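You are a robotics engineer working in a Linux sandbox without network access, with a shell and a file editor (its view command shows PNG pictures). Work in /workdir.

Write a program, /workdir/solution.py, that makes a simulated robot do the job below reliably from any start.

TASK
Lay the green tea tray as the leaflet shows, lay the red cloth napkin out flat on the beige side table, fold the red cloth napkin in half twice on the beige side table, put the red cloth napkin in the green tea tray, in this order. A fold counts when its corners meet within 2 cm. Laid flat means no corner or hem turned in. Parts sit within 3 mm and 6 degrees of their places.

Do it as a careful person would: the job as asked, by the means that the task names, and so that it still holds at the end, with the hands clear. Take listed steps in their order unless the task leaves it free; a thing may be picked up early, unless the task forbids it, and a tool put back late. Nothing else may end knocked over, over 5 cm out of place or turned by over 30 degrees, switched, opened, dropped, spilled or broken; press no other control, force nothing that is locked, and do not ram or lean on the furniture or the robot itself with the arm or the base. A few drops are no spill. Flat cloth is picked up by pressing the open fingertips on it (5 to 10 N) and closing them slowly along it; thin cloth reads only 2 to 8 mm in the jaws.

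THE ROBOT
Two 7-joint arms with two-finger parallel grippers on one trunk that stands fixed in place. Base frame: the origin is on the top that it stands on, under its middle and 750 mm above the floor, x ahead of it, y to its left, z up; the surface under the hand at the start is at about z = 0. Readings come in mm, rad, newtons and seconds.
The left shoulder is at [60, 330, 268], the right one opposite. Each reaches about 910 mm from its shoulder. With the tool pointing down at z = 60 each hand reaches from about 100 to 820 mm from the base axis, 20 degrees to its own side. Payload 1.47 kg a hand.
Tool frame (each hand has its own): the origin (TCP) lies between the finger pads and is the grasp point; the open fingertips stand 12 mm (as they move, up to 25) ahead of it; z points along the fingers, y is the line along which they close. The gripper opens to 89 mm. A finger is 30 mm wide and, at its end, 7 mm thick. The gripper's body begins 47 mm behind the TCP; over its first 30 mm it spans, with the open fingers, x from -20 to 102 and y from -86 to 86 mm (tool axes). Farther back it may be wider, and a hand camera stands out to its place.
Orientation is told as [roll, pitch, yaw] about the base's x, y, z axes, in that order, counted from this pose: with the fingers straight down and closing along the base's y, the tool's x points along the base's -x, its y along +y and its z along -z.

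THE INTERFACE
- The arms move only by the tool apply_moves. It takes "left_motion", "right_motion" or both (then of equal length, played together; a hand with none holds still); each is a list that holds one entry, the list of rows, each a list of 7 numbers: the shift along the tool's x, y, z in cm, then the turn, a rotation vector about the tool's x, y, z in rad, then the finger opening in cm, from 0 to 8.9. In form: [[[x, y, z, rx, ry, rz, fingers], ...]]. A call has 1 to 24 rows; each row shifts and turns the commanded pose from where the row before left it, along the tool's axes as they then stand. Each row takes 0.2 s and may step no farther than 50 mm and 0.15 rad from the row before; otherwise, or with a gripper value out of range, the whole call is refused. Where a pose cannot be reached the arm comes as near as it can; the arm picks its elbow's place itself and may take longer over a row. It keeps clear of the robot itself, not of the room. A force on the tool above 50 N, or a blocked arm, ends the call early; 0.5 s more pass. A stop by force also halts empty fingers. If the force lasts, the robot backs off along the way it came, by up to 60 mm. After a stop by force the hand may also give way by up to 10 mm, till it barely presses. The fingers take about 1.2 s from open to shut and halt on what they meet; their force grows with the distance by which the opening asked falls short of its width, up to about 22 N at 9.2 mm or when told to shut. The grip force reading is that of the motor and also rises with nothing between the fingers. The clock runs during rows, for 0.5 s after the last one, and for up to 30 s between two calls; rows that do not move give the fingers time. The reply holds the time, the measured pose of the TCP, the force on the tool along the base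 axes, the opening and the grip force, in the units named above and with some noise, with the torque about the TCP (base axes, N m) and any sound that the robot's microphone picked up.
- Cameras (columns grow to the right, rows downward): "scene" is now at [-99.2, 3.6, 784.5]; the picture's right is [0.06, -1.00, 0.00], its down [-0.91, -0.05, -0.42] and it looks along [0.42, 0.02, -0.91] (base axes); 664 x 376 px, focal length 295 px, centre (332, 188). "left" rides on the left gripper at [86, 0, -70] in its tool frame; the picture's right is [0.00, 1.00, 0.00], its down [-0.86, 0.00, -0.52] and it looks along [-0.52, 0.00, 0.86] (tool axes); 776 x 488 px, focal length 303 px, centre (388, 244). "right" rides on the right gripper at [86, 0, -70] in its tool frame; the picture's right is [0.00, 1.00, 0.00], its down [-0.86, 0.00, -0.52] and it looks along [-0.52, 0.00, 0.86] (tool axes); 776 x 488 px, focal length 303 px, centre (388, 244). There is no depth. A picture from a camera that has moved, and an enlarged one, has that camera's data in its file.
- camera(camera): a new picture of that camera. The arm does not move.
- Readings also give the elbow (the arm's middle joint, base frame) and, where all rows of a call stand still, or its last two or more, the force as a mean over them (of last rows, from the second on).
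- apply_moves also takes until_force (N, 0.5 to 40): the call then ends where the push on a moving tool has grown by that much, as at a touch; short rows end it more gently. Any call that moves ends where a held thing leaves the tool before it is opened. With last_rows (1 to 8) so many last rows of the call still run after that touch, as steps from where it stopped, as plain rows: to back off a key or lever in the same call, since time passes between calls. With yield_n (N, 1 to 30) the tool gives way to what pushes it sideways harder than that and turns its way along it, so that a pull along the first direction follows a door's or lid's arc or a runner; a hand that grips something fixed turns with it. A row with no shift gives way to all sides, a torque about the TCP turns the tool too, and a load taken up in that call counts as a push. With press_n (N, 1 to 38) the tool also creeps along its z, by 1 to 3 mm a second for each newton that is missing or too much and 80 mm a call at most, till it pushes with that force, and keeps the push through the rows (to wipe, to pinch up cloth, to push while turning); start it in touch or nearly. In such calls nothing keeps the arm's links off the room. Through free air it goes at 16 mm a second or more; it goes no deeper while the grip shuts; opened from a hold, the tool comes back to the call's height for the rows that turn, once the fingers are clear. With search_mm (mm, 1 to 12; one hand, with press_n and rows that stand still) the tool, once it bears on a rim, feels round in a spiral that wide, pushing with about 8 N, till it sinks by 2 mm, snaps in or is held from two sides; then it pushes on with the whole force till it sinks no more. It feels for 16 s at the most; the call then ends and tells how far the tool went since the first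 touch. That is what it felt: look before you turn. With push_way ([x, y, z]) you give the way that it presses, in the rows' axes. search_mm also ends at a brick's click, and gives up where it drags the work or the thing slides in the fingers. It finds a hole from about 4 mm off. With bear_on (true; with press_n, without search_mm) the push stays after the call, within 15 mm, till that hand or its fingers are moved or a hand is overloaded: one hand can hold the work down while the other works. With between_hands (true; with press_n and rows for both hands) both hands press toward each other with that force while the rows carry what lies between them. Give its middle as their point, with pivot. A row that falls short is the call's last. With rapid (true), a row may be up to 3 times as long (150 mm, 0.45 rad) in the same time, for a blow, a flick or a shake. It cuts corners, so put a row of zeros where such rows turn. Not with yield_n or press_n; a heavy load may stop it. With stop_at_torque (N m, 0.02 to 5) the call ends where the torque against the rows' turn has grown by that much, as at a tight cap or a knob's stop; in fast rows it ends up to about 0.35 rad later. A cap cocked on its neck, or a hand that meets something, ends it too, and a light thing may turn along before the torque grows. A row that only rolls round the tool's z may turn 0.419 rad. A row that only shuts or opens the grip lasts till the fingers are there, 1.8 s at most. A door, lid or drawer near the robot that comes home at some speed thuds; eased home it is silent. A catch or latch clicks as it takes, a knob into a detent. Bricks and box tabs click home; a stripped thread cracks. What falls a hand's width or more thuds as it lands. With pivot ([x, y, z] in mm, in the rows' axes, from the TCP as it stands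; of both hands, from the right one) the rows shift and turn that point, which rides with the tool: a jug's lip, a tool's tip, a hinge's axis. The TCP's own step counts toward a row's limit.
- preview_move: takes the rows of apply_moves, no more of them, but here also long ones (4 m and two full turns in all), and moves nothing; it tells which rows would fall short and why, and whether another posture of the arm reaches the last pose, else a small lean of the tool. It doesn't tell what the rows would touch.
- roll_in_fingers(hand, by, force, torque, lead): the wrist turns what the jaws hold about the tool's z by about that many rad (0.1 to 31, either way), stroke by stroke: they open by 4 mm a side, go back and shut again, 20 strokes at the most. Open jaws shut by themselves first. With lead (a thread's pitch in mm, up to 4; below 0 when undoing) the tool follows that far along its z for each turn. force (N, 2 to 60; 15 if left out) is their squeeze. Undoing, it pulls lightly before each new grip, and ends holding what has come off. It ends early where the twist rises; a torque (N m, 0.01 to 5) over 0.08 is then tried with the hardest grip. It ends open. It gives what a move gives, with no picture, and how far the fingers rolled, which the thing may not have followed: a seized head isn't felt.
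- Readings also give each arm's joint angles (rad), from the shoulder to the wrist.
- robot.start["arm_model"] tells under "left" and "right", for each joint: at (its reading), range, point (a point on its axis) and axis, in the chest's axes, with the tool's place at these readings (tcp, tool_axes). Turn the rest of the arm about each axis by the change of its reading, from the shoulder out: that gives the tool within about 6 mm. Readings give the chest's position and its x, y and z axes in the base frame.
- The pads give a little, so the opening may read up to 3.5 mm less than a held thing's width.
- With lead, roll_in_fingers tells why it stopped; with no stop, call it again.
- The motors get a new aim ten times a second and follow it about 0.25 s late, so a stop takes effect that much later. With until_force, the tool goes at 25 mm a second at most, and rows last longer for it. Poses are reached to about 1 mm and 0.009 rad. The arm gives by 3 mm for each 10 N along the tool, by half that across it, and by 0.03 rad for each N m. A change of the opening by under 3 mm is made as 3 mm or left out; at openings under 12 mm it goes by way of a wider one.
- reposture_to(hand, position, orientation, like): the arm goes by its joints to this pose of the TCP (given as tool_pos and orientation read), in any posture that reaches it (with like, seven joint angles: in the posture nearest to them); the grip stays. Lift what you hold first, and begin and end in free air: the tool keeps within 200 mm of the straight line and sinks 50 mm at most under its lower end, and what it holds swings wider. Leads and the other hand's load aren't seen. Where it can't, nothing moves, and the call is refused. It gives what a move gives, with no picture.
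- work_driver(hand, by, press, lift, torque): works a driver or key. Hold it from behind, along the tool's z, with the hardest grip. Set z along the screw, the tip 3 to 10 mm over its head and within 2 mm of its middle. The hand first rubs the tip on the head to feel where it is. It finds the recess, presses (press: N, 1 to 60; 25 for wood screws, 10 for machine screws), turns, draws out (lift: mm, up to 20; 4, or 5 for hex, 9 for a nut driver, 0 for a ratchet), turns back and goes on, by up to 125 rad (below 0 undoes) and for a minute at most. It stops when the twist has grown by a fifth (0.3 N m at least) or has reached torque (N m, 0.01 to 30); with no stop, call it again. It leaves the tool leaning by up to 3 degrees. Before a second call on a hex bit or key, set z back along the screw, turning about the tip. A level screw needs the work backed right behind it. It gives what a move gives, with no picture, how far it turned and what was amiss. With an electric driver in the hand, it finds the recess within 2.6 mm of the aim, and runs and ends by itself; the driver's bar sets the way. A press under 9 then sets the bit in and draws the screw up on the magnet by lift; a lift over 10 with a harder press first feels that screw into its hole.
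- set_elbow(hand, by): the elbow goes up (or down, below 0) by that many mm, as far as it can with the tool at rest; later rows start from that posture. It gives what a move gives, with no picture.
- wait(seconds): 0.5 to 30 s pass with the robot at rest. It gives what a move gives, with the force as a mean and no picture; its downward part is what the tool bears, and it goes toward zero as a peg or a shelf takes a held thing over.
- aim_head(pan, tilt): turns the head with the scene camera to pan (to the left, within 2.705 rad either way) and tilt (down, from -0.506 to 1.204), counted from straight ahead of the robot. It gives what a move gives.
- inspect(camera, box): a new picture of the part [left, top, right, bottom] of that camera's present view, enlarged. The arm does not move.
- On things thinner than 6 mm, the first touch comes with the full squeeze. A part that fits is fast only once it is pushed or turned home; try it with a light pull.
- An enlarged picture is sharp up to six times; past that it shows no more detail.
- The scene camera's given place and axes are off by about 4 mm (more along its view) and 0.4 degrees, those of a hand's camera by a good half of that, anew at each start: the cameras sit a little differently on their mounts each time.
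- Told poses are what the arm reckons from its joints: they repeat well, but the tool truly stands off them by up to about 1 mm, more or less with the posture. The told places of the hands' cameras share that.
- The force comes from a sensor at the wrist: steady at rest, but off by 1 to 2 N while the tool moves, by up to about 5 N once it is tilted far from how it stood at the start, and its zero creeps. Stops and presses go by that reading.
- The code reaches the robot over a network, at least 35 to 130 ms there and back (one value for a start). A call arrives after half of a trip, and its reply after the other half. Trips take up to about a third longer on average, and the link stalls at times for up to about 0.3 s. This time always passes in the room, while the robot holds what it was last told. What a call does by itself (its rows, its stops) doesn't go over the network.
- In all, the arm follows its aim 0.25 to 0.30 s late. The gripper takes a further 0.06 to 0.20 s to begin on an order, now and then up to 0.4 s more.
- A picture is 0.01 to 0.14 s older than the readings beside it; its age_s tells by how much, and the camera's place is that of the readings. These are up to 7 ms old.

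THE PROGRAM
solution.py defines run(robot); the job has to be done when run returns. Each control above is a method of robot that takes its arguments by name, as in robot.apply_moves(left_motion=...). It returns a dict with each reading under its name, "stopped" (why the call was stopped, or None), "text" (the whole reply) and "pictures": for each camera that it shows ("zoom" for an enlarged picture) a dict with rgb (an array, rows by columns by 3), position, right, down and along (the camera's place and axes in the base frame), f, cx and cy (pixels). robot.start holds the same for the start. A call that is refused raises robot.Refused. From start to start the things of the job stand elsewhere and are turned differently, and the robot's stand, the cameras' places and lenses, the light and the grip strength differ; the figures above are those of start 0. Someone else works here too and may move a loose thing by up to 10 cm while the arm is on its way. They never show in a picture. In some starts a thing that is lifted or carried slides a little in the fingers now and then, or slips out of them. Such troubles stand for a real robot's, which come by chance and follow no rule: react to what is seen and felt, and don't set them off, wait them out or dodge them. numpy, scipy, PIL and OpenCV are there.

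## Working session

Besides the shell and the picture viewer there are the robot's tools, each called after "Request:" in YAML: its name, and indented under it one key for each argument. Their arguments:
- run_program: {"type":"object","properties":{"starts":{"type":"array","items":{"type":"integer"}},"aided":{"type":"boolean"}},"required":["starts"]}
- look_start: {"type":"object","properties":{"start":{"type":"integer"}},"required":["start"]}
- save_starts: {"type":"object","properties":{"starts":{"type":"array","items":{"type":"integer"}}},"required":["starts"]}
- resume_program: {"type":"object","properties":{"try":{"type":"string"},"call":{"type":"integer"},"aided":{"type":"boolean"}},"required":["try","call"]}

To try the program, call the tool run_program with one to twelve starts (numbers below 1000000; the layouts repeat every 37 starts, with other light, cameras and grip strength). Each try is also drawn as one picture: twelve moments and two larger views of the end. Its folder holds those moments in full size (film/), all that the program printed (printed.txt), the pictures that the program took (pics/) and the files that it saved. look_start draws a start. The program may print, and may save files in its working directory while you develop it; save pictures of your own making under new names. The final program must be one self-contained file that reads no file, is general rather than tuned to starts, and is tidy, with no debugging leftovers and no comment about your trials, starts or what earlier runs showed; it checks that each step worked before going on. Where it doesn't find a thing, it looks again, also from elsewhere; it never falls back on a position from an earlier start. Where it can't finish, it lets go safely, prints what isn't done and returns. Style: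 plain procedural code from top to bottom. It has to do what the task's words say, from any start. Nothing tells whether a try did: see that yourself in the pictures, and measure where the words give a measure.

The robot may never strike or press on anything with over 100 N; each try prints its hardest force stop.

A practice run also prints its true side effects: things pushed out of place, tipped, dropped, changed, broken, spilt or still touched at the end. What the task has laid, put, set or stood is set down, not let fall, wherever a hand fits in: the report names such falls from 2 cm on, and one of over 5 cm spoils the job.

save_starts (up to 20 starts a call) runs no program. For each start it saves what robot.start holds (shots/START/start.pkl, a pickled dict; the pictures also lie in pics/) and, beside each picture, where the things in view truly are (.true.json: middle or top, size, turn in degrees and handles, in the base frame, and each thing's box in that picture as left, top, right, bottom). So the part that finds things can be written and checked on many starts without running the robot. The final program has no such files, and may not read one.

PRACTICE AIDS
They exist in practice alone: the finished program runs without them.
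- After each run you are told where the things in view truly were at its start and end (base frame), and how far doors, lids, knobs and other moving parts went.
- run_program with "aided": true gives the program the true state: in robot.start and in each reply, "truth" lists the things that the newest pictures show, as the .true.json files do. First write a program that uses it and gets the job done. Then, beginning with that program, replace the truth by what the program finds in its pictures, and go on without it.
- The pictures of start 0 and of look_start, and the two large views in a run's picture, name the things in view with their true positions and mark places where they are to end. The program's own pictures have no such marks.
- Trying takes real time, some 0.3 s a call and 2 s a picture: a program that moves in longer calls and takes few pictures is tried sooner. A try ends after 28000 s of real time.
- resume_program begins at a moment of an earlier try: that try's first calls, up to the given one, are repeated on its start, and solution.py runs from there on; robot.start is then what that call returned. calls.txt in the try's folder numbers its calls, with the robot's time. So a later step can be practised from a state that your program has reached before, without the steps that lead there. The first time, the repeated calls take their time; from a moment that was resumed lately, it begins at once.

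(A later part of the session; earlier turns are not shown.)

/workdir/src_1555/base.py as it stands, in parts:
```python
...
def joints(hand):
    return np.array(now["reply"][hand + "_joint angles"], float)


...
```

```bash
cd /workdir && awk '$1>=617 && $1<=720' runs/078_start13/log.txt | cut -c1-330 | head -40; python3 - <<'E'
import json
for l in open('runs/078_start13/joints.txt'):
    r=json.loads(l)
    if 650<r[1]<690: print(r[0][:9],r[1],'L',r[2],r[5],'R',r[8],r[9],r[10],r[11],r[13])
E
```

```text
617   == view open 0.35 top 31.0 [[387, 500, 1], [389, 316, 1], [167, 154, 10], [300, 297, 5]] sides [184, 274, 195, 220] diag [410, 91]
617   saw 0.32 [396.85 150.04] 0.54 0 [([169, 154], 61, 0.1), ([389, 321], 100, 1.0), ([384, 500], 108, 0.9), ([282, 470], 118, 0.2)]
617 SPREAD 2.02 [(array([306.44, 462.71]), 'hem', np.float64(0.42)), (array([212.45, 195.72]), 'cloth', -0.0)]
617 lane [230.  316.1] 2.84 (303.4, 305) free, lies, suits 9.28 5.08 None
622 closer left [-4.5 -3. ] 0.13
626 closer right [ 1.5 -9. ] 0.22
644 pinch {'left': (2.0, 27.4, 38.0), 'right': (2.0, 26.9, 38.0)}
651 taut 298.55
651   == taut open 0.17 top 327.0 [[560, 374, 229], [570, 256, 221], [459, 51, 270], [519, 242, 83]] sides [118, 238, 273, 201] diag [340, 147]
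665 TEXT apply_moves ['right hand out of reach, approached as far as the arm can: row 1 (row 1: the arm would meet the other arm; short by 13.0 mm and 0.0 rad)']
666 TEXT apply_moves ['right hand out of reach, approached as far as the arm can: row 1 (row 1: the arm would meet the other arm; short by 43.0 mm and 0.105 rad)']
667 TEXT apply_moves ['right hand out of reach, approached as far as the arm can: row 1 (row 1: the arm would meet the other arm; short by 17.0 mm and 0.0 rad)']
668 TEXT apply_moves ['right hand out of reach, approached as far as the arm can: row 1 (row 1: the arm would meet the other arm; short by 44.0 mm and 0.105 rad)']
668 TEXT apply_moves ['right hand out of reach, approached as far as the arm can: row 1 (row 1: the arm would meet the other arm; short by 17.0 mm and 0.0 rad)']
669 TEXT apply_moves ['right hand out of reach, approached as far as the arm can: row 1 (row 1: the arm would meet the other arm; short by 44.0 mm and 0.105 rad)']
670 TEXT apply_moves ['right hand out of reach, approached as far as the arm can: row 1 (row 1: the arm would meet the other arm; short by 17.0 mm and 0.0 rad)']
676 TEXT apply_moves ['right hand out of reach, approached as far as the arm can: row 1 (row 1: the arm would meet the other arm; short by 11.0 mm and 0.0 rad)']
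676 TEXT apply_moves ['right hand out of reach, approached as far as the arm can: row 1 (row 1: the arm would meet the other arm; short by 44.0 mm and 0.105 rad)']
677 TEXT apply_moves ['right hand out of reach, approached as far as the arm can: row 1 (row 1: the arm would meet the other arm; short by 17.0 mm and 0.0 rad)']
678 TEXT apply_moves ['right hand out of reach, approached as far as the arm can: row 1 (row 1: the arm would meet the other arm; short by 44.0 mm and 0.105 rad)']
679 TEXT apply_moves ['right hand out of reach, approached as far as the arm can: row 1 (row 1: the arm would meet the other arm; short by 17.0 mm and 0.0 rad)']
680 TEXT apply_moves ['right hand out of reach, approached as far as the arm can: row 1 (row 1: the arm would meet the other arm; short by 44.0 mm and 0.105 rad)']
681 TEXT apply_moves ['right hand out of reach, approached as far as the arm can: row 1 (row 1: the arm would meet the other arm; short by 17.0 mm and 0.0 rad)']
686 TEXT apply_moves ['right hand out of reach, approached as far as the arm can: row 1 (row 1: the arm would meet the other arm; short by 12.0 mm and 0.0 rad)']
686 TEXT apply_moves ['right hand out of reach, approached as far as the arm can: row 1 (row 1: the arm would meet the other arm; short by 44.0 mm and 0.105 rad)']
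687 TEXT apply_moves ['right hand out of reach, approached as far as the arm can: row 1 (row 1: the arm would meet the other arm; short by 17.0 mm and 0.0 rad)']
688 TEXT apply_moves ['right hand out of reach, approached as far as the arm can: row 1 (row 1: the arm would meet the other arm; short by 44.0 mm and 0.105 rad)']
689 TEXT apply_moves ['right hand out of reach, approached as far as the arm can: row 1 (row 1: the arm would meet the other arm; short by 17.0 mm and 0.0 rad)']
690 TEXT apply_moves ['right hand out of reach, approached as far as the arm can: row 1 (row 1: the arm would meet the other arm; short by 44.0 mm and 0.105 rad)']
691 TEXT apply_moves ['right hand out of reach, approached as far as the arm can: row 1 (row 1: the arm would meet the other arm; short by 17.0 mm and 0.0 rad)']
696 TEXT apply_moves ['right hand out of reach, approached as far as the arm can: row 1 (row 1: the arm would meet the other arm; short by 12.0 mm and 0.0 rad)']
697 TEXT apply_moves ['right hand out of reach, approached as far as the arm can: row 1 (row 1: the arm would meet the other arm; short by 44.0 mm and 0.105 rad)']
698 TEXT apply_moves ['right hand out of reach, approached as far as the arm can: row 1 (row 1: the arm would meet the other arm; short by 17.0 mm and 0.0 rad)']
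699 TEXT apply_moves ['right hand out of reach, approached as far as the arm can: row 1 (row 1: the arm would meet the other arm; short by 44.0 mm and 0.105 rad)']
700 TEXT apply_moves ['right hand out of reach, approached as far as the arm can: row 1 (row 1: the arm would meet the other arm; short by 17.0 mm and 0.0 rad)']
700 TEXT apply_moves ['right hand out of reach, approached as far as the arm can: row 1 (row 1: the arm would meet the other arm; short by 44.0 mm and 0.105 rad)']
701 TEXT apply_moves ['right hand out of reach, approached as far as the arm can: row 1 (row 1: the arm would meet the other arm; short by 17.0 mm and 0.0 rad)']
706 TEXT apply_moves ['right hand out of reach, approached as far as the arm can: row 1 (row 1: the arm would meet the other arm; short by 12.0 mm and 0.0 rad)']
707 TEXT apply_moves ['right hand out of reach, approached as far as the arm can: row 1 (row 1: the arm would meet the other arm; short by 44.0 mm and 0.105 rad)']
708 TEXT apply_moves ['right hand out of reach, approached as far as the arm can: row 1 (row 1: the arm would meet the other arm; short by 17.0 mm and 0.0 rad)']
apply_mov 651.0 L [565.2, 370.3, 329.4] [140.0, 339.0, 555.0] R [476.6, 85.2, 328.7] [0.0, -0.003, -0.932] [0.456, 0.45, 0.478, 1.201, -0.206, 1.538, -1.311] [201.9, -234.0, 511.2] 2.0
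apply_mov 652.2 L [550.8, 370.0, 302.1] [125.1, 336.9, 558.0] R [464.7, 90.4, 302.4] [0.002, 0.004, -0.925] [0.442, 0.412, 0.487, 1.333, -0.188, 1.438, -1.3] [193.9, -238.9, 518.1] 2.0
apply_mov 653.5 L [499.7, 383.9, 278.2] [78.0, 330.1, 565.1] R [413.5, 107.0, 278.0] [-0.003, -0.003, -0.925] [0.469, 0.333, 0.517, 1.515, -0.169, 1.34, -1.215] [172.1, -244.0, 530.0] 2.0
apply_mov 655.3 L [422.1, 409.2, 181.7] [31.1, 321.9, 563.9] R [335.9, 131.8, 182.1] [0.0, 0.002, -0.934] [0.536, 0.307, 0.552, 1.836, -0.183, 1.049, -1.051] [159.0, -239.0, 534.0] 2.0
apply_mov 657.4 L [327.3, 437.3, 68.3] [24.0, 322.0, 562.9] R [242.5, 160.1, 68.4] [0.0, 0.002, -0.928] [0.71, 0.452, 0.536, 2.009, -0.326, 0.764, -0.773] [170.9, -199.9, 511.9] 2.0
apply_mov 658.4 L [289.1, 450.1, 58.5] [1.0, 313.1, 558.9] R [202.6, 172.5, 57.5] [0.0, 0.002, -0.928] [0.785, 0.476, 0.538, 2.014, -0.353, 0.742, -0.675] [164.0, -187.9, 508.0] 2.0
apply_mov 659.5 L [268.5, 439.9, 31.1] [14.1, 317.9, 561.9] R [192.1, 193.1, 30.7] [0.0, -0.007, -0.93] [0.86, 0.581, 0.497, 1.936, -0.412, 0.73, -0.609] [171.1, -162.0, 488.1] 2.0
apply_mov 661.3 L [268.5, 439.9, 31.0] [14.9, 319.0, 562.0] R [191.9, 193.0, 30.8] [0.0, -0.007, -0.928] [0.862, 0.579, 0.497, 1.937, -0.412, 0.728, -0.607] [171.0, -163.0, 488.0] 30.1
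apply_mov 664.1 L [253.9, 443.5, 125.7] [-119.2, 297.9, 504.2] R [178.1, 197.2, 125.4] [0.0, -0.007, -0.928] [0.82, 0.41, 0.592, 1.888, -0.288, 0.93, -0.663] [146.0, -195.0, 518.9] 30.1
apply_mov 664.9 L [253.9, 443.5, 125.6] [-119.2, 297.9, 504.2] R [178.4, 197.0, 127.6] [0.002, -0.007, -0.928] [0.819, 0.407, 0.593, 1.887, -0.286, 0.934, -0.665] [145.0, -195.9, 520.1] 30.1
apply_mov 665.8 L [253.9, 443.5, 125.6] [-119.2, 297.9, 504.2] R [178.3, 196.2, 127.3] [0.0, -0.007, -0.939] [0.819, 0.403, 0.592, 1.892, -0.283, 0.932, -0.658] [144.9, -197.0, 520.0] 30.1
apply_mov 666.6 L [253.9, 443.5, 125.6] [-119.2, 297.9, 504.2] R [178.2, 196.3, 127.4] [0.0, -0.007, -0.937] [0.819, 0.403, 0.592, 1.892, -0.283, 0.932, -0.658] [144.9, -197.0, 520.0] 30.1
apply_mov 667.5 L [253.9, 443.5, 125.6] [-119.2, 297.9, 504.2] R [178.2, 196.3, 127.3] [0.0, -0.007, -0.937] [0.819, 0.403, 0.592, 1.892, -0.283, 0.932, -0.658] [144.9, -197.0, 520.0] 30.1
apply_mov 668.5 L [253.9, 443.5, 125.6] [-119.2, 297.9, 504.2] R [178.2, 196.3, 127.4] [0.0, -0.007, -0.937] [0.819, 0.403, 0.592, 1.892, -0.283, 0.932, -0.658] [144.9, -197.0, 520.0] 30.1
apply_mov 669.4 L [253.9, 443.5, 125.6] [-119.2, 297.9, 504.2] R [178.2, 196.3, 127.3] [0.0, -0.007, -0.937] [0.819, 0.403, 0.592, 1.892, -0.283, 0.932, -0.658] [144.9, -197.0, 520.0] 30.1
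apply_mov 670.2 L [253.9, 443.5, 125.6] [-119.2, 297.9, 504.2] R [178.2, 196.3, 127.3] [0.0, -0.007, -0.937] [0.819, 0.405, 0.592, 1.892, -0.283, 0.932, -0.658] [144.9, -197.0, 520.0] 30.1
apply_mov 671.5 L [253.9, 443.5, 125.6] [-119.2, 297.9, 504.2] R [178.3, 196.3, 127.3] [0.0, -0.007, -0.937] [0.819, 0.403, 0.592, 1.892, -0.283, 0.932, -0.658] [144.9, -197.0, 520.0] 30.1
apply_mov 672.7 L [253.9, 443.5, 125.6] [-119.2, 297.9, 504.2] R [178.2, 196.3, 127.3] [0.0, -0.007, -0.937] [0.819, 0.405, 0.592, 1.892, -0.283, 0.932, -0.658] [144.9, -197.0, 520.0] 41.9
apply_mov 673.9 L [253.5, 443.4, 180.3] [-142.0, 294.8, 484.0] R [178.2, 196.3, 127.3] [0.0, -0.007, -0.937] [0.819, 0.405, 0.592, 1.892, -0.283, 0.932, -0.658] [144.9, -197.0, 520.0] 41.9
apply_mov 674.8 L [253.5, 443.4, 180.4] [-142.2, 296.1, 484.0] R [178.1, 196.2, 128.6] [0.002, -0.007, -0.937] [0.817, 0.403, 0.593, 1.89, -0.283, 0.934, -0.66] [144.0, -197.0, 520.9] 41.9
apply_mov 675.6 L [253.5, 443.4, 180.3] [-142.2, 296.1, 484.0] R [178.1, 196.1, 128.5] [0.0, -0.007, -0.937] [0.819, 0.403, 0.593, 1.89, -0.283, 0.934, -0.66] [145.0, -196.9, 521.1] 41.9
apply_mov 676.5 L [253.5, 443.4, 180.4] [-142.2, 296.1, 484.0] R [178.1, 196.1, 128.5] [0.0, -0.007, -0.937] [0.819, 0.403, 0.593, 1.89, -0.283, 0.934, -0.66] [143.9, -197.1, 521.0] 41.9
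apply_mov 677.3 L [253.5, 443.4, 180.3] [-142.2, 296.1, 484.0] R [178.1, 196.1, 128.5] [0.0, -0.007, -0.937] [0.819, 0.403, 0.593, 1.89, -0.283, 0.934, -0.66] [143.9, -197.1, 521.0] 41.9
apply_mov 678.2 L [253.5, 443.4, 180.3] [-142.2, 296.1, 484.0] R [178.1, 196.1, 128.5] [0.0, -0.007, -0.937] [0.819, 0.403, 0.593, 1.89, -0.283, 0.934, -0.66] [143.9, -197.1, 521.0] 41.9
apply_mov 679.0 L [253.5, 443.4, 180.4] [-142.2, 296.1, 484.0] R [178.1, 196.1, 128.5] [0.0, -0.007, -0.937] [0.819, 0.403, 0.593, 1.89, -0.283, 0.934, -0.66] [143.9, -197.1, 521.0] 41.9
apply_mov 679.9 L [253.5, 443.4, 180.3] [-142.2, 296.1, 484.0] R [178.1, 196.1, 128.5] [0.0, -0.007, -0.937] [0.819, 0.403, 0.593, 1.89, -0.283, 0.934, -0.66] [143.9, -197.1, 521.0] 41.9
apply_mov 680.7 L [253.5, 443.4, 180.3] [-142.2, 296.1, 484.0] R [178.1, 196.1, 128.5] [0.0, -0.007, -0.937] [0.819, 0.403, 0.593, 1.89, -0.283, 0.934, -0.66] [143.9, -197.1, 521.0] 41.9
apply_mov 682.0 L [253.5, 443.4, 180.3] [-142.2, 296.1, 484.0] R [178.1, 196.1, 128.5] [0.0, -0.007, -0.937] [0.819, 0.403, 0.593, 1.89, -0.283, 0.934, -0.66] [143.9, -197.1, 521.0] 41.9
apply_mov 683.2 L [253.5, 443.4, 180.3] [-142.2, 296.1, 484.0] R [178.1, 196.2, 128.4] [0.0, -0.007, -0.937] [0.819, 0.403, 0.593, 1.89, -0.283, 0.934, -0.66] [145.0, -196.9, 521.2] 54.0
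apply_mov 684.0 L [253.5, 443.3, 180.2] [-142.1, 294.9, 483.9] R [178.1, 196.2, 128.4] [0.0, -0.007, -0.937] [0.819, 0.403, 0.593, 1.89, -0.283, 0.934, -0.66] [145.0, -196.9, 521.2] 54.0
apply_mov 684.8 L [253.5, 443.3, 180.3] [-141.9, 295.1, 483.0] R [178.1, 196.2, 128.4] [0.0, -0.007, -0.937] [0.819, 0.403, 0.593, 1.89, -0.283, 0.934, -0.66] [145.0, -196.9, 521.2] 54.0
apply_mov 685.7 L [253.5, 443.3, 180.3] [-141.9, 295.1, 483.0] R [178.1, 196.2, 128.4] [0.0, -0.007, -0.937] [0.819, 0.403, 0.593, 1.89, -0.283, 0.934, -0.66] [145.0, -196.9, 521.2] 54.0
apply_mov 686.5 L [253.5, 443.3, 180.3] [-141.9, 295.1, 483.0] R [178.1, 196.2, 128.4] [0.0, -0.007, -0.937] [0.819, 0.403, 0.593, 1.89, -0.283, 0.934, -0.66] [145.0, -196.9, 521.2] 54.0
apply_mov 687.4 L [253.5, 443.3, 180.3] [-141.9, 295.1, 483.0] R [178.1, 196.2, 128.4] [0.0, -0.007, -0.937] [0.819, 0.403, 0.593, 1.89, -0.283, 0.934, -0.66] [145.0, -196.9, 521.2] 54.0
apply_mov 688.4 L [253.5, 443.3, 180.3] [-141.9, 295.1, 483.0] R [178.1, 196.2, 128.4] [0.0, -0.007, -0.937] [0.819, 0.403, 0.593, 1.89, -0.283, 0.934, -0.66] [145.0, -196.9, 521.2] 54.0
apply_mov 689.2 L [253.5, 443.3, 180.3] [-141.9, 295.1, 483.0] R [178.1, 196.2, 128.4] [0.0, -0.007, -0.937] [0.819, 0.403, 0.593, 1.89, -0.283, 0.934, -0.66] [145.0, -196.9, 521.2] 54.0
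```

```bash
cd /workdir && grep -h "other arm\|robot itself\|own " runs/07[5-8]_*/log.txt | cut -c1-260 | sed 's/^[0-9]* //' | sed 's/[0-9]\+/N/g' | sort | uniq -c | sort -rn | head -20; grep -l "other arm" runs/07[5-8]_*/log.txt
```

```text
    242 TEXT apply_moves ['right hand out of reach, approached as far as the arm can: row N (row N: the arm would meet the other arm; short by N.N mm and N.N rad)']
     16 set down beaker N.N [ N.N -N.N  N.N]
     15 set down holder N.N [-N.N -N.N  N.N]
     14 set down beaker N.N [-N.N -N.N  N.N]
     13 set down beaker N.N [N.N N.N N.N]
     11 set down holder N.N [ N.N -N.N  N.N]
     10 set down beaker N.N [-N.N  N.N  N.N]
      9 set down holder N.N [N.N N.N N.N]
      8 set down lid -N.N [-N.N  N.N  N.N]
      6 set down lid -N.N [-N.N -N.N  N.N]
      6 set down holder N.N [N.  N.N N.N]
      5 set down lid N.N [N.N N.N N.N]
      5 set down holder N.N [-N.N  N.N  N.N]
      5 set down holder N.N [ N.  -N.N  N.N]
      5 set down beaker -N.N [N.N N.N N.N]
      4 set down pot N.N [-N.N -N.N  N.N]
      4 set down pot N.N [-N.N  N.N  N.N]
      4 set down pot N.N [ N.N -N.N  N.N]
      4 set down holder -N.N [-N.N  N.N  N.N]
      3 set down pot N.N [ N.N  N.  -N.N]
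runs/076_start19/log.txt
runs/077_start19/log.txt
runs/078_start13/log.txt
```

```bash
cd /workdir && cat src/tray.py
```

```text
# ---------------------------------------------------------------- the tea things

def find_table_and_tray():
    """Look round with the head; returns about where the tray is."""
    extents, tray = [], None
    for pan, tilt in ((0.0, 1.1), (0.35, 1.0), (-0.35, 1.0), (-0.6, 1.15)):
        call("aim_head", pan=pan, tilt=tilt)
        table, spot = table_and_tray(picture("scene"))
        extents += list(table or [])
        tray = spot if tray is None else tray
        if extents and tray is not None and np.ptp(extents, axis=0)[1] > 750:
            break
    if not extents or tray is None:
        raise RuntimeError("the table and the tray were not found")
    now["table"] = np.min(extents + [tray - 260], 0), np.max(extents, 0)
    return tray


def find_row(near):
    """Find the rings with the right hand's camera, and correct that camera by views from both ends of the row."""
    views, rows = [], []
    rise("right", 170.0)
    for yaw, shift, z in ((1.3, (-20, 0), 170), (-1.3, (-20, 0), 170), (-0.9, (-100, 40), 260), (0.9, (-100, -40), 260)):
        near = rows[0][:2] if rows else near
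        spot = at(near + shift, z)
        travel("right", spot, easy_yaw("right", spot, yaw))
        pic = picture("right")
        row = find_rings(pic, near)
        if row is not None:
            views.append(remounted(pic, -now["mount"].get("right", np.zeros(6))))
            rows.append(row)
            now["row"] = row
        if len(views) >= 2:
            mount, row, misfit = calibrate(views, rows)
            note("calibrated", mount, row, misfit)
            if misfit < 0.35:
                now["mount"]["right"], now["row"] = mount, row
                break
    if not rows:
        raise RuntimeError("the tray's rings were not found")


def on_tray(xy, margin=0.0):
    """Whether points lie within the tray's outline, widened by a margin."""
    x, y, way = now["row"]
    d = np.asarray(xy)[..., :2] - [x, y]
    return (abs(d @ heading(way) + RING_AHEAD) < TRAY[0] + margin) & (abs(d @ heading(way + np.pi / 2)) < TRAY[1] + margin)


def wanted(kind):
    return [k for k, _ in SETTING].count(kind) - [p["kind"] for p in now["laid"]].count(kind)


def notice(pic):
    """Bring the list of parts that are yet to be laid up to date; returns those seen in this picture."""
    lo, hi = now["table"]
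    near = pic["position"][:2]
    span = 1.6 * pic["position"][2]
    lo, hi = np.maximum([60, lo[1]], near - span), np.minimum(hi, near + span)
    seen = [p for p in find_parts(pic, PARTS, lo, hi) if all(np.linalg.norm(p["foot"][:2] - q["foot"][:2]) > 50 for q in now["laid"])]
    seen = [p for p in seen if p["score"] > 0.6 and (p["foot"][0] < now["row"][0] + 50 or p["foot"][1] > now["row"][1] + 140)]
    for p in seen:
        if on_tray(p["foot"]):
            p["foot"] = fit_rims(pic, PARTS[p["kind"]]["rims"], at(p["foot"], TRAY_FLOOR))[0]
    unseen = [p for p in now["parts"] if all(np.linalg.norm(p["foot"] - q["foot"]) > 40 for q in seen)]
    unseen.sort(key=lambda p: -np.linalg.norm(project(pic, p["foot"]) - [pic["cx"], pic["cy"] - 60]))
    now["parts"] = [p for kind in PARTS for p in [q for q in seen + unseen if q["kind"] == kind][:wanted(kind)]]
    grid = mesh(lo, hi, 12.0, 20.0)
    values, visible = sample(pic, grid, tints(pic))
    red = grid[visible & (values[..., 1] > 0.5)][:, :2]
    hidden = [xy for xy in now["cloth"] if not sample(pic, at(xy, 20.0)[None])[1][0]]
    now["cloth"] = hidden + list(red)
    return seen


def survey(kind=None):
    """Look over the table until the parts that are still wanted, or one of the given kind, are known."""
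    hi, row = now["table"][1], now["row"]
    for hand, spot, wish in (("left", (hi[0] - 300, hi[1] - 210, 370), 0.0), ("left", (hi[0] - 300, hi[1] - 420, 370), 0.0),
                             ("left", (hi[0] - 330, hi[1] - 300, 370), -1.6), ("left", (hi[0] - 330, hi[1] - 300, 370), 1.6),
                             ("right", (row[0] - 110, row[1] + 250, 330), 1.2), ("right", (row[0] - 110, row[1], 300), 1.2)):
        take_turn(hand)
        rise(hand, HOVER)
        travel(hand, np.array(spot), easy_yaw(hand, spot, wish), grip=OPEN)
        notice(picture(hand))
        kinds = [p["kind"] for p in now["parts"]]
        if kind in kinds or all(kinds.count(k) == wanted(k) for k in PARTS):
            return True
    return False


def holds(hand, kind):
    return abs(width(hand) - PARTS[kind]["width"]) < 5


def take(hand, kind, foot, yaw, gap, lift=22.0):
    """From above a part: go down round it, grip it and lift it a little. Returns where its foot is in the tool's axes."""
    shape = PARTS[kind]
    z = foot[2] + shape["tips"] + tips_ahead(shape["width"])
    move({hand: [{"p": at(foot, position(hand)[2]), "yaw": yaw, "grip": gap}, {"p": at(foot, foot[2] + shape["height"] + 32)}]})
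    blocked = go(hand, p=at(foot, z), step=5, options={"until_force": 6.0})["stopped"]
    if not blocked:
        offset = attitude(hand).T @ (foot - position(hand))
        go(hand, grip=shape["width"] + 3.0)
        go(hand, grip=max(shape["width"] - 12.0, 0.0))
        if holds(hand, kind):
            go(hand, p=position(hand) + [0, 0, lift], step=12)
        if holds(hand, kind):
            return offset * [1, 0, 1]
    note("take failed", blocked, width(hand))
    let_go(hand, gap)
    return None


def let_go(hand, gap):
    go(hand, grip=gap)
    p = position(hand)
    move({hand: [{"p": p + [0, 0, 20], "step": 10}, {"p": at(p, max(HOVER, p[2] + 60))}]})


def pick(hand, part):
    """Pick up a part after looking again from right above it. Returns its foot in the tool's axes, or None.

    Close to a wall the hand leans away from it, and only moves the part into the open.
    """
    kind, things = part["kind"], obstacles(but=part)
    gap = min(PARTS[kind]["width"] + 22.0, OPEN)
    grasp = part["foot"] + [0, 0, PARTS[kind]["tips"] + tips_ahead(gap)]
    take_turn(hand)
    tilt, yaw = 0.0, roomy_yaw(hand, grasp, gap, things)
    if room(grasp, yaw, gap, things[things[:, 3] > 500]) < 18:
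        tilt, yaw = max((tilt, yaw), (0.3, roomy_yaw(hand, grasp, gap, things, 0.3)), key=lambda c: room(grasp, c[1], gap, things, c[0]) + 10 * c[0])
    if room(grasp, yaw, gap, things, tilt) < 2:
        gap = PARTS[kind]["width"] + 9.0
    rise(hand, HOVER)
    travel(hand, at(grasp, HOVER), yaw, then=[{"p": grasp}], lean=lean_to(yaw, -tilt), grip=OPEN)
    seen = [p for p in notice(picture(hand)) if p["kind"] == kind and np.linalg.norm(p["foot"] - part["foot"]) < 15]
    now["parts"] = [p for p in now["parts"] if p is not part and not any(p is q for q in seen)]
    if not seen:
        return None
    check(kind, seen[0]["foot"], (tilt, room(at(seen[0]["foot"], grasp[2]), yaw, gap, obstacles(), tilt)))
    offset = take(hand, kind, seen[0]["foot"], yaw, gap)
    if offset is None:
        notice(picture(hand))
    elif tilt:
        return move_off_wall(hand, kind, offset, gap)
    return offset


def move_off_wall(hand, kind, offset, gap):
    """Stand a held part down again a little way from the wall, without turning the hand."""
    foot, yaw, things = at(position(hand) + attitude(hand) @ offset, 0.0), yaw_and_lean(hand)[0], obstacles()
    grasp = position(hand) - [0, 0, 22]

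    def merit(shift):
        free = min(room(grasp + k * shift, yaw, gap, things[things[:, 3] < 500], 0.3) for k in (0.5, 1.0))
        alone = (np.linalg.norm(things[:, :2] - (foot + shift)[:2], axis=1) - things[:, 2]).min()
        return min(free, 12) + min(alone, 55) + min(*(now["table"][1] - (foot + shift)[:2]), 110) - 0.05 * np.linalg.norm(shift)

    shift = max((s for s in mesh((-100, -90), (1, 91), 10.0, 0.0).reshape(-1, 3) if turnable(hand, grasp + s, yaw, 0.25)), key=merit)
    go(hand, p=position(hand) + shift, step=20)
    if holds(hand, kind) and set_down(hand, kind, offset, foot + shift) is not None:
        now["parts"].append({"kind": kind, "foot": foot + shift, "score": 1.0})
        return let_go(hand, gap)
    look_for_lost(hand)


def carry(hand, kind, offset, xy, yaw, height):
    """Carry a part to a point, no higher than the things along the way ask for. Returns whether it is still held."""
    here, things = position(hand), obstacles()
    things = things[things[:, 3] < 100]
    line = np.vstack([np.linspace(a, b, 20) for a, b in pairs([s[:2] for s in plan(hand, route(hand, at(xy, here[2]), yaw))])])
    near = np.linalg.norm(things[:, None, :2] - line, axis=-1).min(1) - things[:, 2]
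    under = max(np.max(things[near < 75, 3], initial=0.0), np.max(things[near < 140, 3], initial=0.0) - offset[2] - 42)
    z = max(under + 18, height) + offset[2]
    go(hand, p=at(here, z), step=25)
    if holds(hand, kind):
        travel(hand, at(xy, z), yaw)
    return holds(hand, kind)


def set_down(hand, kind, offset, foot):
    """Lower a held part until it stands at foot. Returns how far above that it met something (None: it is gone)."""
    p = foot - attitude(hand) @ offset
    go(hand, p=p + [0, 0, 4], step=4, options={"until_force": 4.0})
    if not now["reply"]["stopped"]:
        go(hand, p=p - [0, 0, 6], step=1.0, options={"until_force": 3.0})
    return position(hand)[2] - p[2] if holds(hand, kind) else None


def look_for_lost(hand):
    """After a part has left the fingers: look at where it was."""
    note("LOST", position(hand))
    go(hand, p=at(position(hand), HOVER + 60), grip=OPEN)
    notice(picture(hand))


def stand_aside(hand, kind, offset):
    """Stand a held part on a free spot that both hands reach."""
    things, row = obstacles(), now["row"]
    best = np.array([390.0, max(row[1] + 280, -60.0)])
    spots = mesh(best - [90, 50], best + [110, 130], 20.0, 0.0).reshape(-1, 3)
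    spots = [s for s in spots if max(reach(h, s) for h in HANDS) < REACH - 30]
    spot = max(spots, key=lambda s: min((np.linalg.norm(things[:, :2] - s[:2], axis=1) - things[:, 2]).min(), 140) - 0.05 * np.linalg.norm(s[:2] - best))
    yaw = roomy_yaw(hand, at(spot, offset[2]), OPEN, things)
    if carry(hand, kind, offset, spot[:2], yaw, 22.0 if hand == "left" else 38.0):
        go(hand, p=at(spot, offset[2] + 18), step=20)
        if set_down(hand, kind, offset, spot) is not None:
            now["parts"].append({"kind": kind, "foot": spot, "score": 1.0})
            return let_go(hand, min(PARTS[kind]["width"] + 22.0, OPEN))
    look_for_lost(hand)


def fetch(kind):
    """Get a part of this kind into the right hand; returns its foot in the tool's axes."""
    for _ in range(10):
        part = min((p for p in now["parts"] if p["kind"] == kind), key=lambda p: reach("right", p["foot"]), default=None)
        if part is None:
            if not survey(kind):
                raise RuntimeError(f"no upright {kind} was found")
            continue
        hand = "right" if part["foot"][1] < max(now["row"][1] + 470, 90) and reach("right", part["foot"]) < REACH else "left"
        offset = pick(hand, part)
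        if offset is not None and hand == "right":
            return offset
        if offset is not None:
            stand_aside("left", kind, offset)
    raise RuntimeError(f"the {kind} could not be picked up")


def ring_yaw(ring):
    """The fingers close across the row, and the camera is on the side away from the pot."""
    return now["row"][2] + (np.pi / 2 if ring == 0 else -np.pi / 2)


def seat(kind, ring):
    """Where a part's foot belongs: on its ring, or between that and the middle of the part under it."""
    under = [p["off"] for p in now["laid"] if p["ring"] == ring and p["kind"] == PARTS[kind].get("on")]
    return ring_feet(now["row"])[ring] + at(0.7 * under[0] if under else (0, 0), PARTS[kind]["seat"])


def seat_held(kind, foot, offset):
    """From above its place, set the right hand's part down there; if it does not go home, stand it aside."""
    top = foot - attitude("right") @ offset + [0, 0, PARTS[kind]["sink"] + 5]
    move({"right": [{"p": at(top, position("right")[2]), "step": 30}, {"p": top, "step": 15}]})
    high = set_down("right", kind, offset, foot) if holds("right", kind) else None
    note("set down", kind, high, force("right"))
    if high is None:
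        look_for_lost("right")
    elif high > (2.2 if "on" in PARTS[kind] else 9.0):
        go("right", p=top + [0, 0, 10], step=10)
        stand_aside("right", kind, offset + [0, 0, 2])
    else:
        let_go("right", PARTS[kind]["width"] + 7.0)
        return True
    return False


def place(kind, ring, offset):
    """Carry the right hand's part to its place, if the tray still lies as it did. Returns whether it was let go there."""
    front = ring_feet(now["row"])[ring][:2] - 100 * heading(now["row"][2])
    if not carry("right", kind, offset, front, ring_yaw(ring), 40.0):
        look_for_lost("right")
        return False
    pic = picture("right")
    fits = [(*fit_rims(pic, RING, foot), foot) for foot in ring_feet(now["row"])]
    note("front", [(seen[:2] - foot[:2], round(share, 2)) for seen, share, foot in fits])
    if not any(share > 0.55 and np.linalg.norm(seen - foot) < 3 for seen, share, foot in fits):
        stand_aside("right", kind, offset)
        look_at_tray_again()
        return False
    rise("right", seat(kind, ring)[2] + PARTS[kind]["sink"] + 15 + offset[2])
    return seat_held(kind, seat(kind, ring), offset)


def look_at_tray_again():
    park("right")
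    find_row(find_table_and_tray() + RING_AHEAD * heading(0.0))
    for part in now["laid"]:
        part["foot"] = at(ring_feet(now["row"])[part["ring"]], part["foot"][2])


def sight(kind, ring):
    """From above a ring: the foot of the part on it, and how far that is off the ring's middle; None if it is not there."""
    for _ in range(2):
        foot, yaw = seat(kind, ring), ring_yaw(ring)
        travel("right", at(foot - 45 * tool(yaw)[:, 0], HOVER + 15), yaw)
        pic = picture("right")
        middle, share = fit_rims(pic, RING, ring_feet(now["row"])[ring])
        if share > 0.4:
            seen = find_near(pic, kind, foot, 22.0)
            note("sight", kind, (middle - ring_feet(now["row"])[ring])[:2], share, seen if seen is None else (seen - middle)[:2])
            check(kind, ring_feet(now["row"])[ring], "vs ring")
            now["row"][:2] += (middle - ring_feet(now["row"])[ring])[:2]
            return None if seen is None else (seen, (seen - middle)[:2])
        look_at_tray_again()
    return None


def true_up(kind, ring):
    """Measure a part against its ring, and take and set it again while it is off. Returns how far off it stays."""
    misses = 0
    for allowed in (1.6, 1.8, 2.1, 2.6):
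        seen = sight(kind, ring)
        if seen is None or misses > 1:
            notice(picture("right"))
            return None
        foot, off = seen
        if np.linalg.norm(off) < allowed:
            return off
        offset = take("right", kind, foot, ring_yaw(ring), PARTS[kind]["width"] + 9.0, PARTS[kind]["sink"] + 5)
        misses += offset is None
        if offset is not None and not seat_held(kind, seat(kind, ring), offset):
            return None
    raise RuntimeError(f"the {kind} does not sit on its place")


def lay(kind, ring):
    for _ in range(6):
        off = true_up(kind, ring) if place(kind, ring, fetch(kind)) else None
        if off is not None:
            return now["laid"].append({"kind": kind, "ring": ring, "foot": seat(kind, ring), "off": off})
    raise RuntimeError(f"the {kind} could not be set on its place")


def lay_tray():
    for hand in HANDS:
        straighten(hand)
    find_row(find_table_and_tray() + RING_AHEAD * heading(0.0))
    survey()
    for kind, ring in SETTING:
        lay(kind, ring)


def parts_astray():
    """Look at the top part on each ring once more; returns the kinds that are not on their places."""
    sights = [(kind, sight(kind, ring)) for kind, ring in SETTING if "on" in PARTS[kind]]
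    return [kind for kind, seen in sights if seen is None or np.linalg.norm(seen[1]) > 3.0]
```

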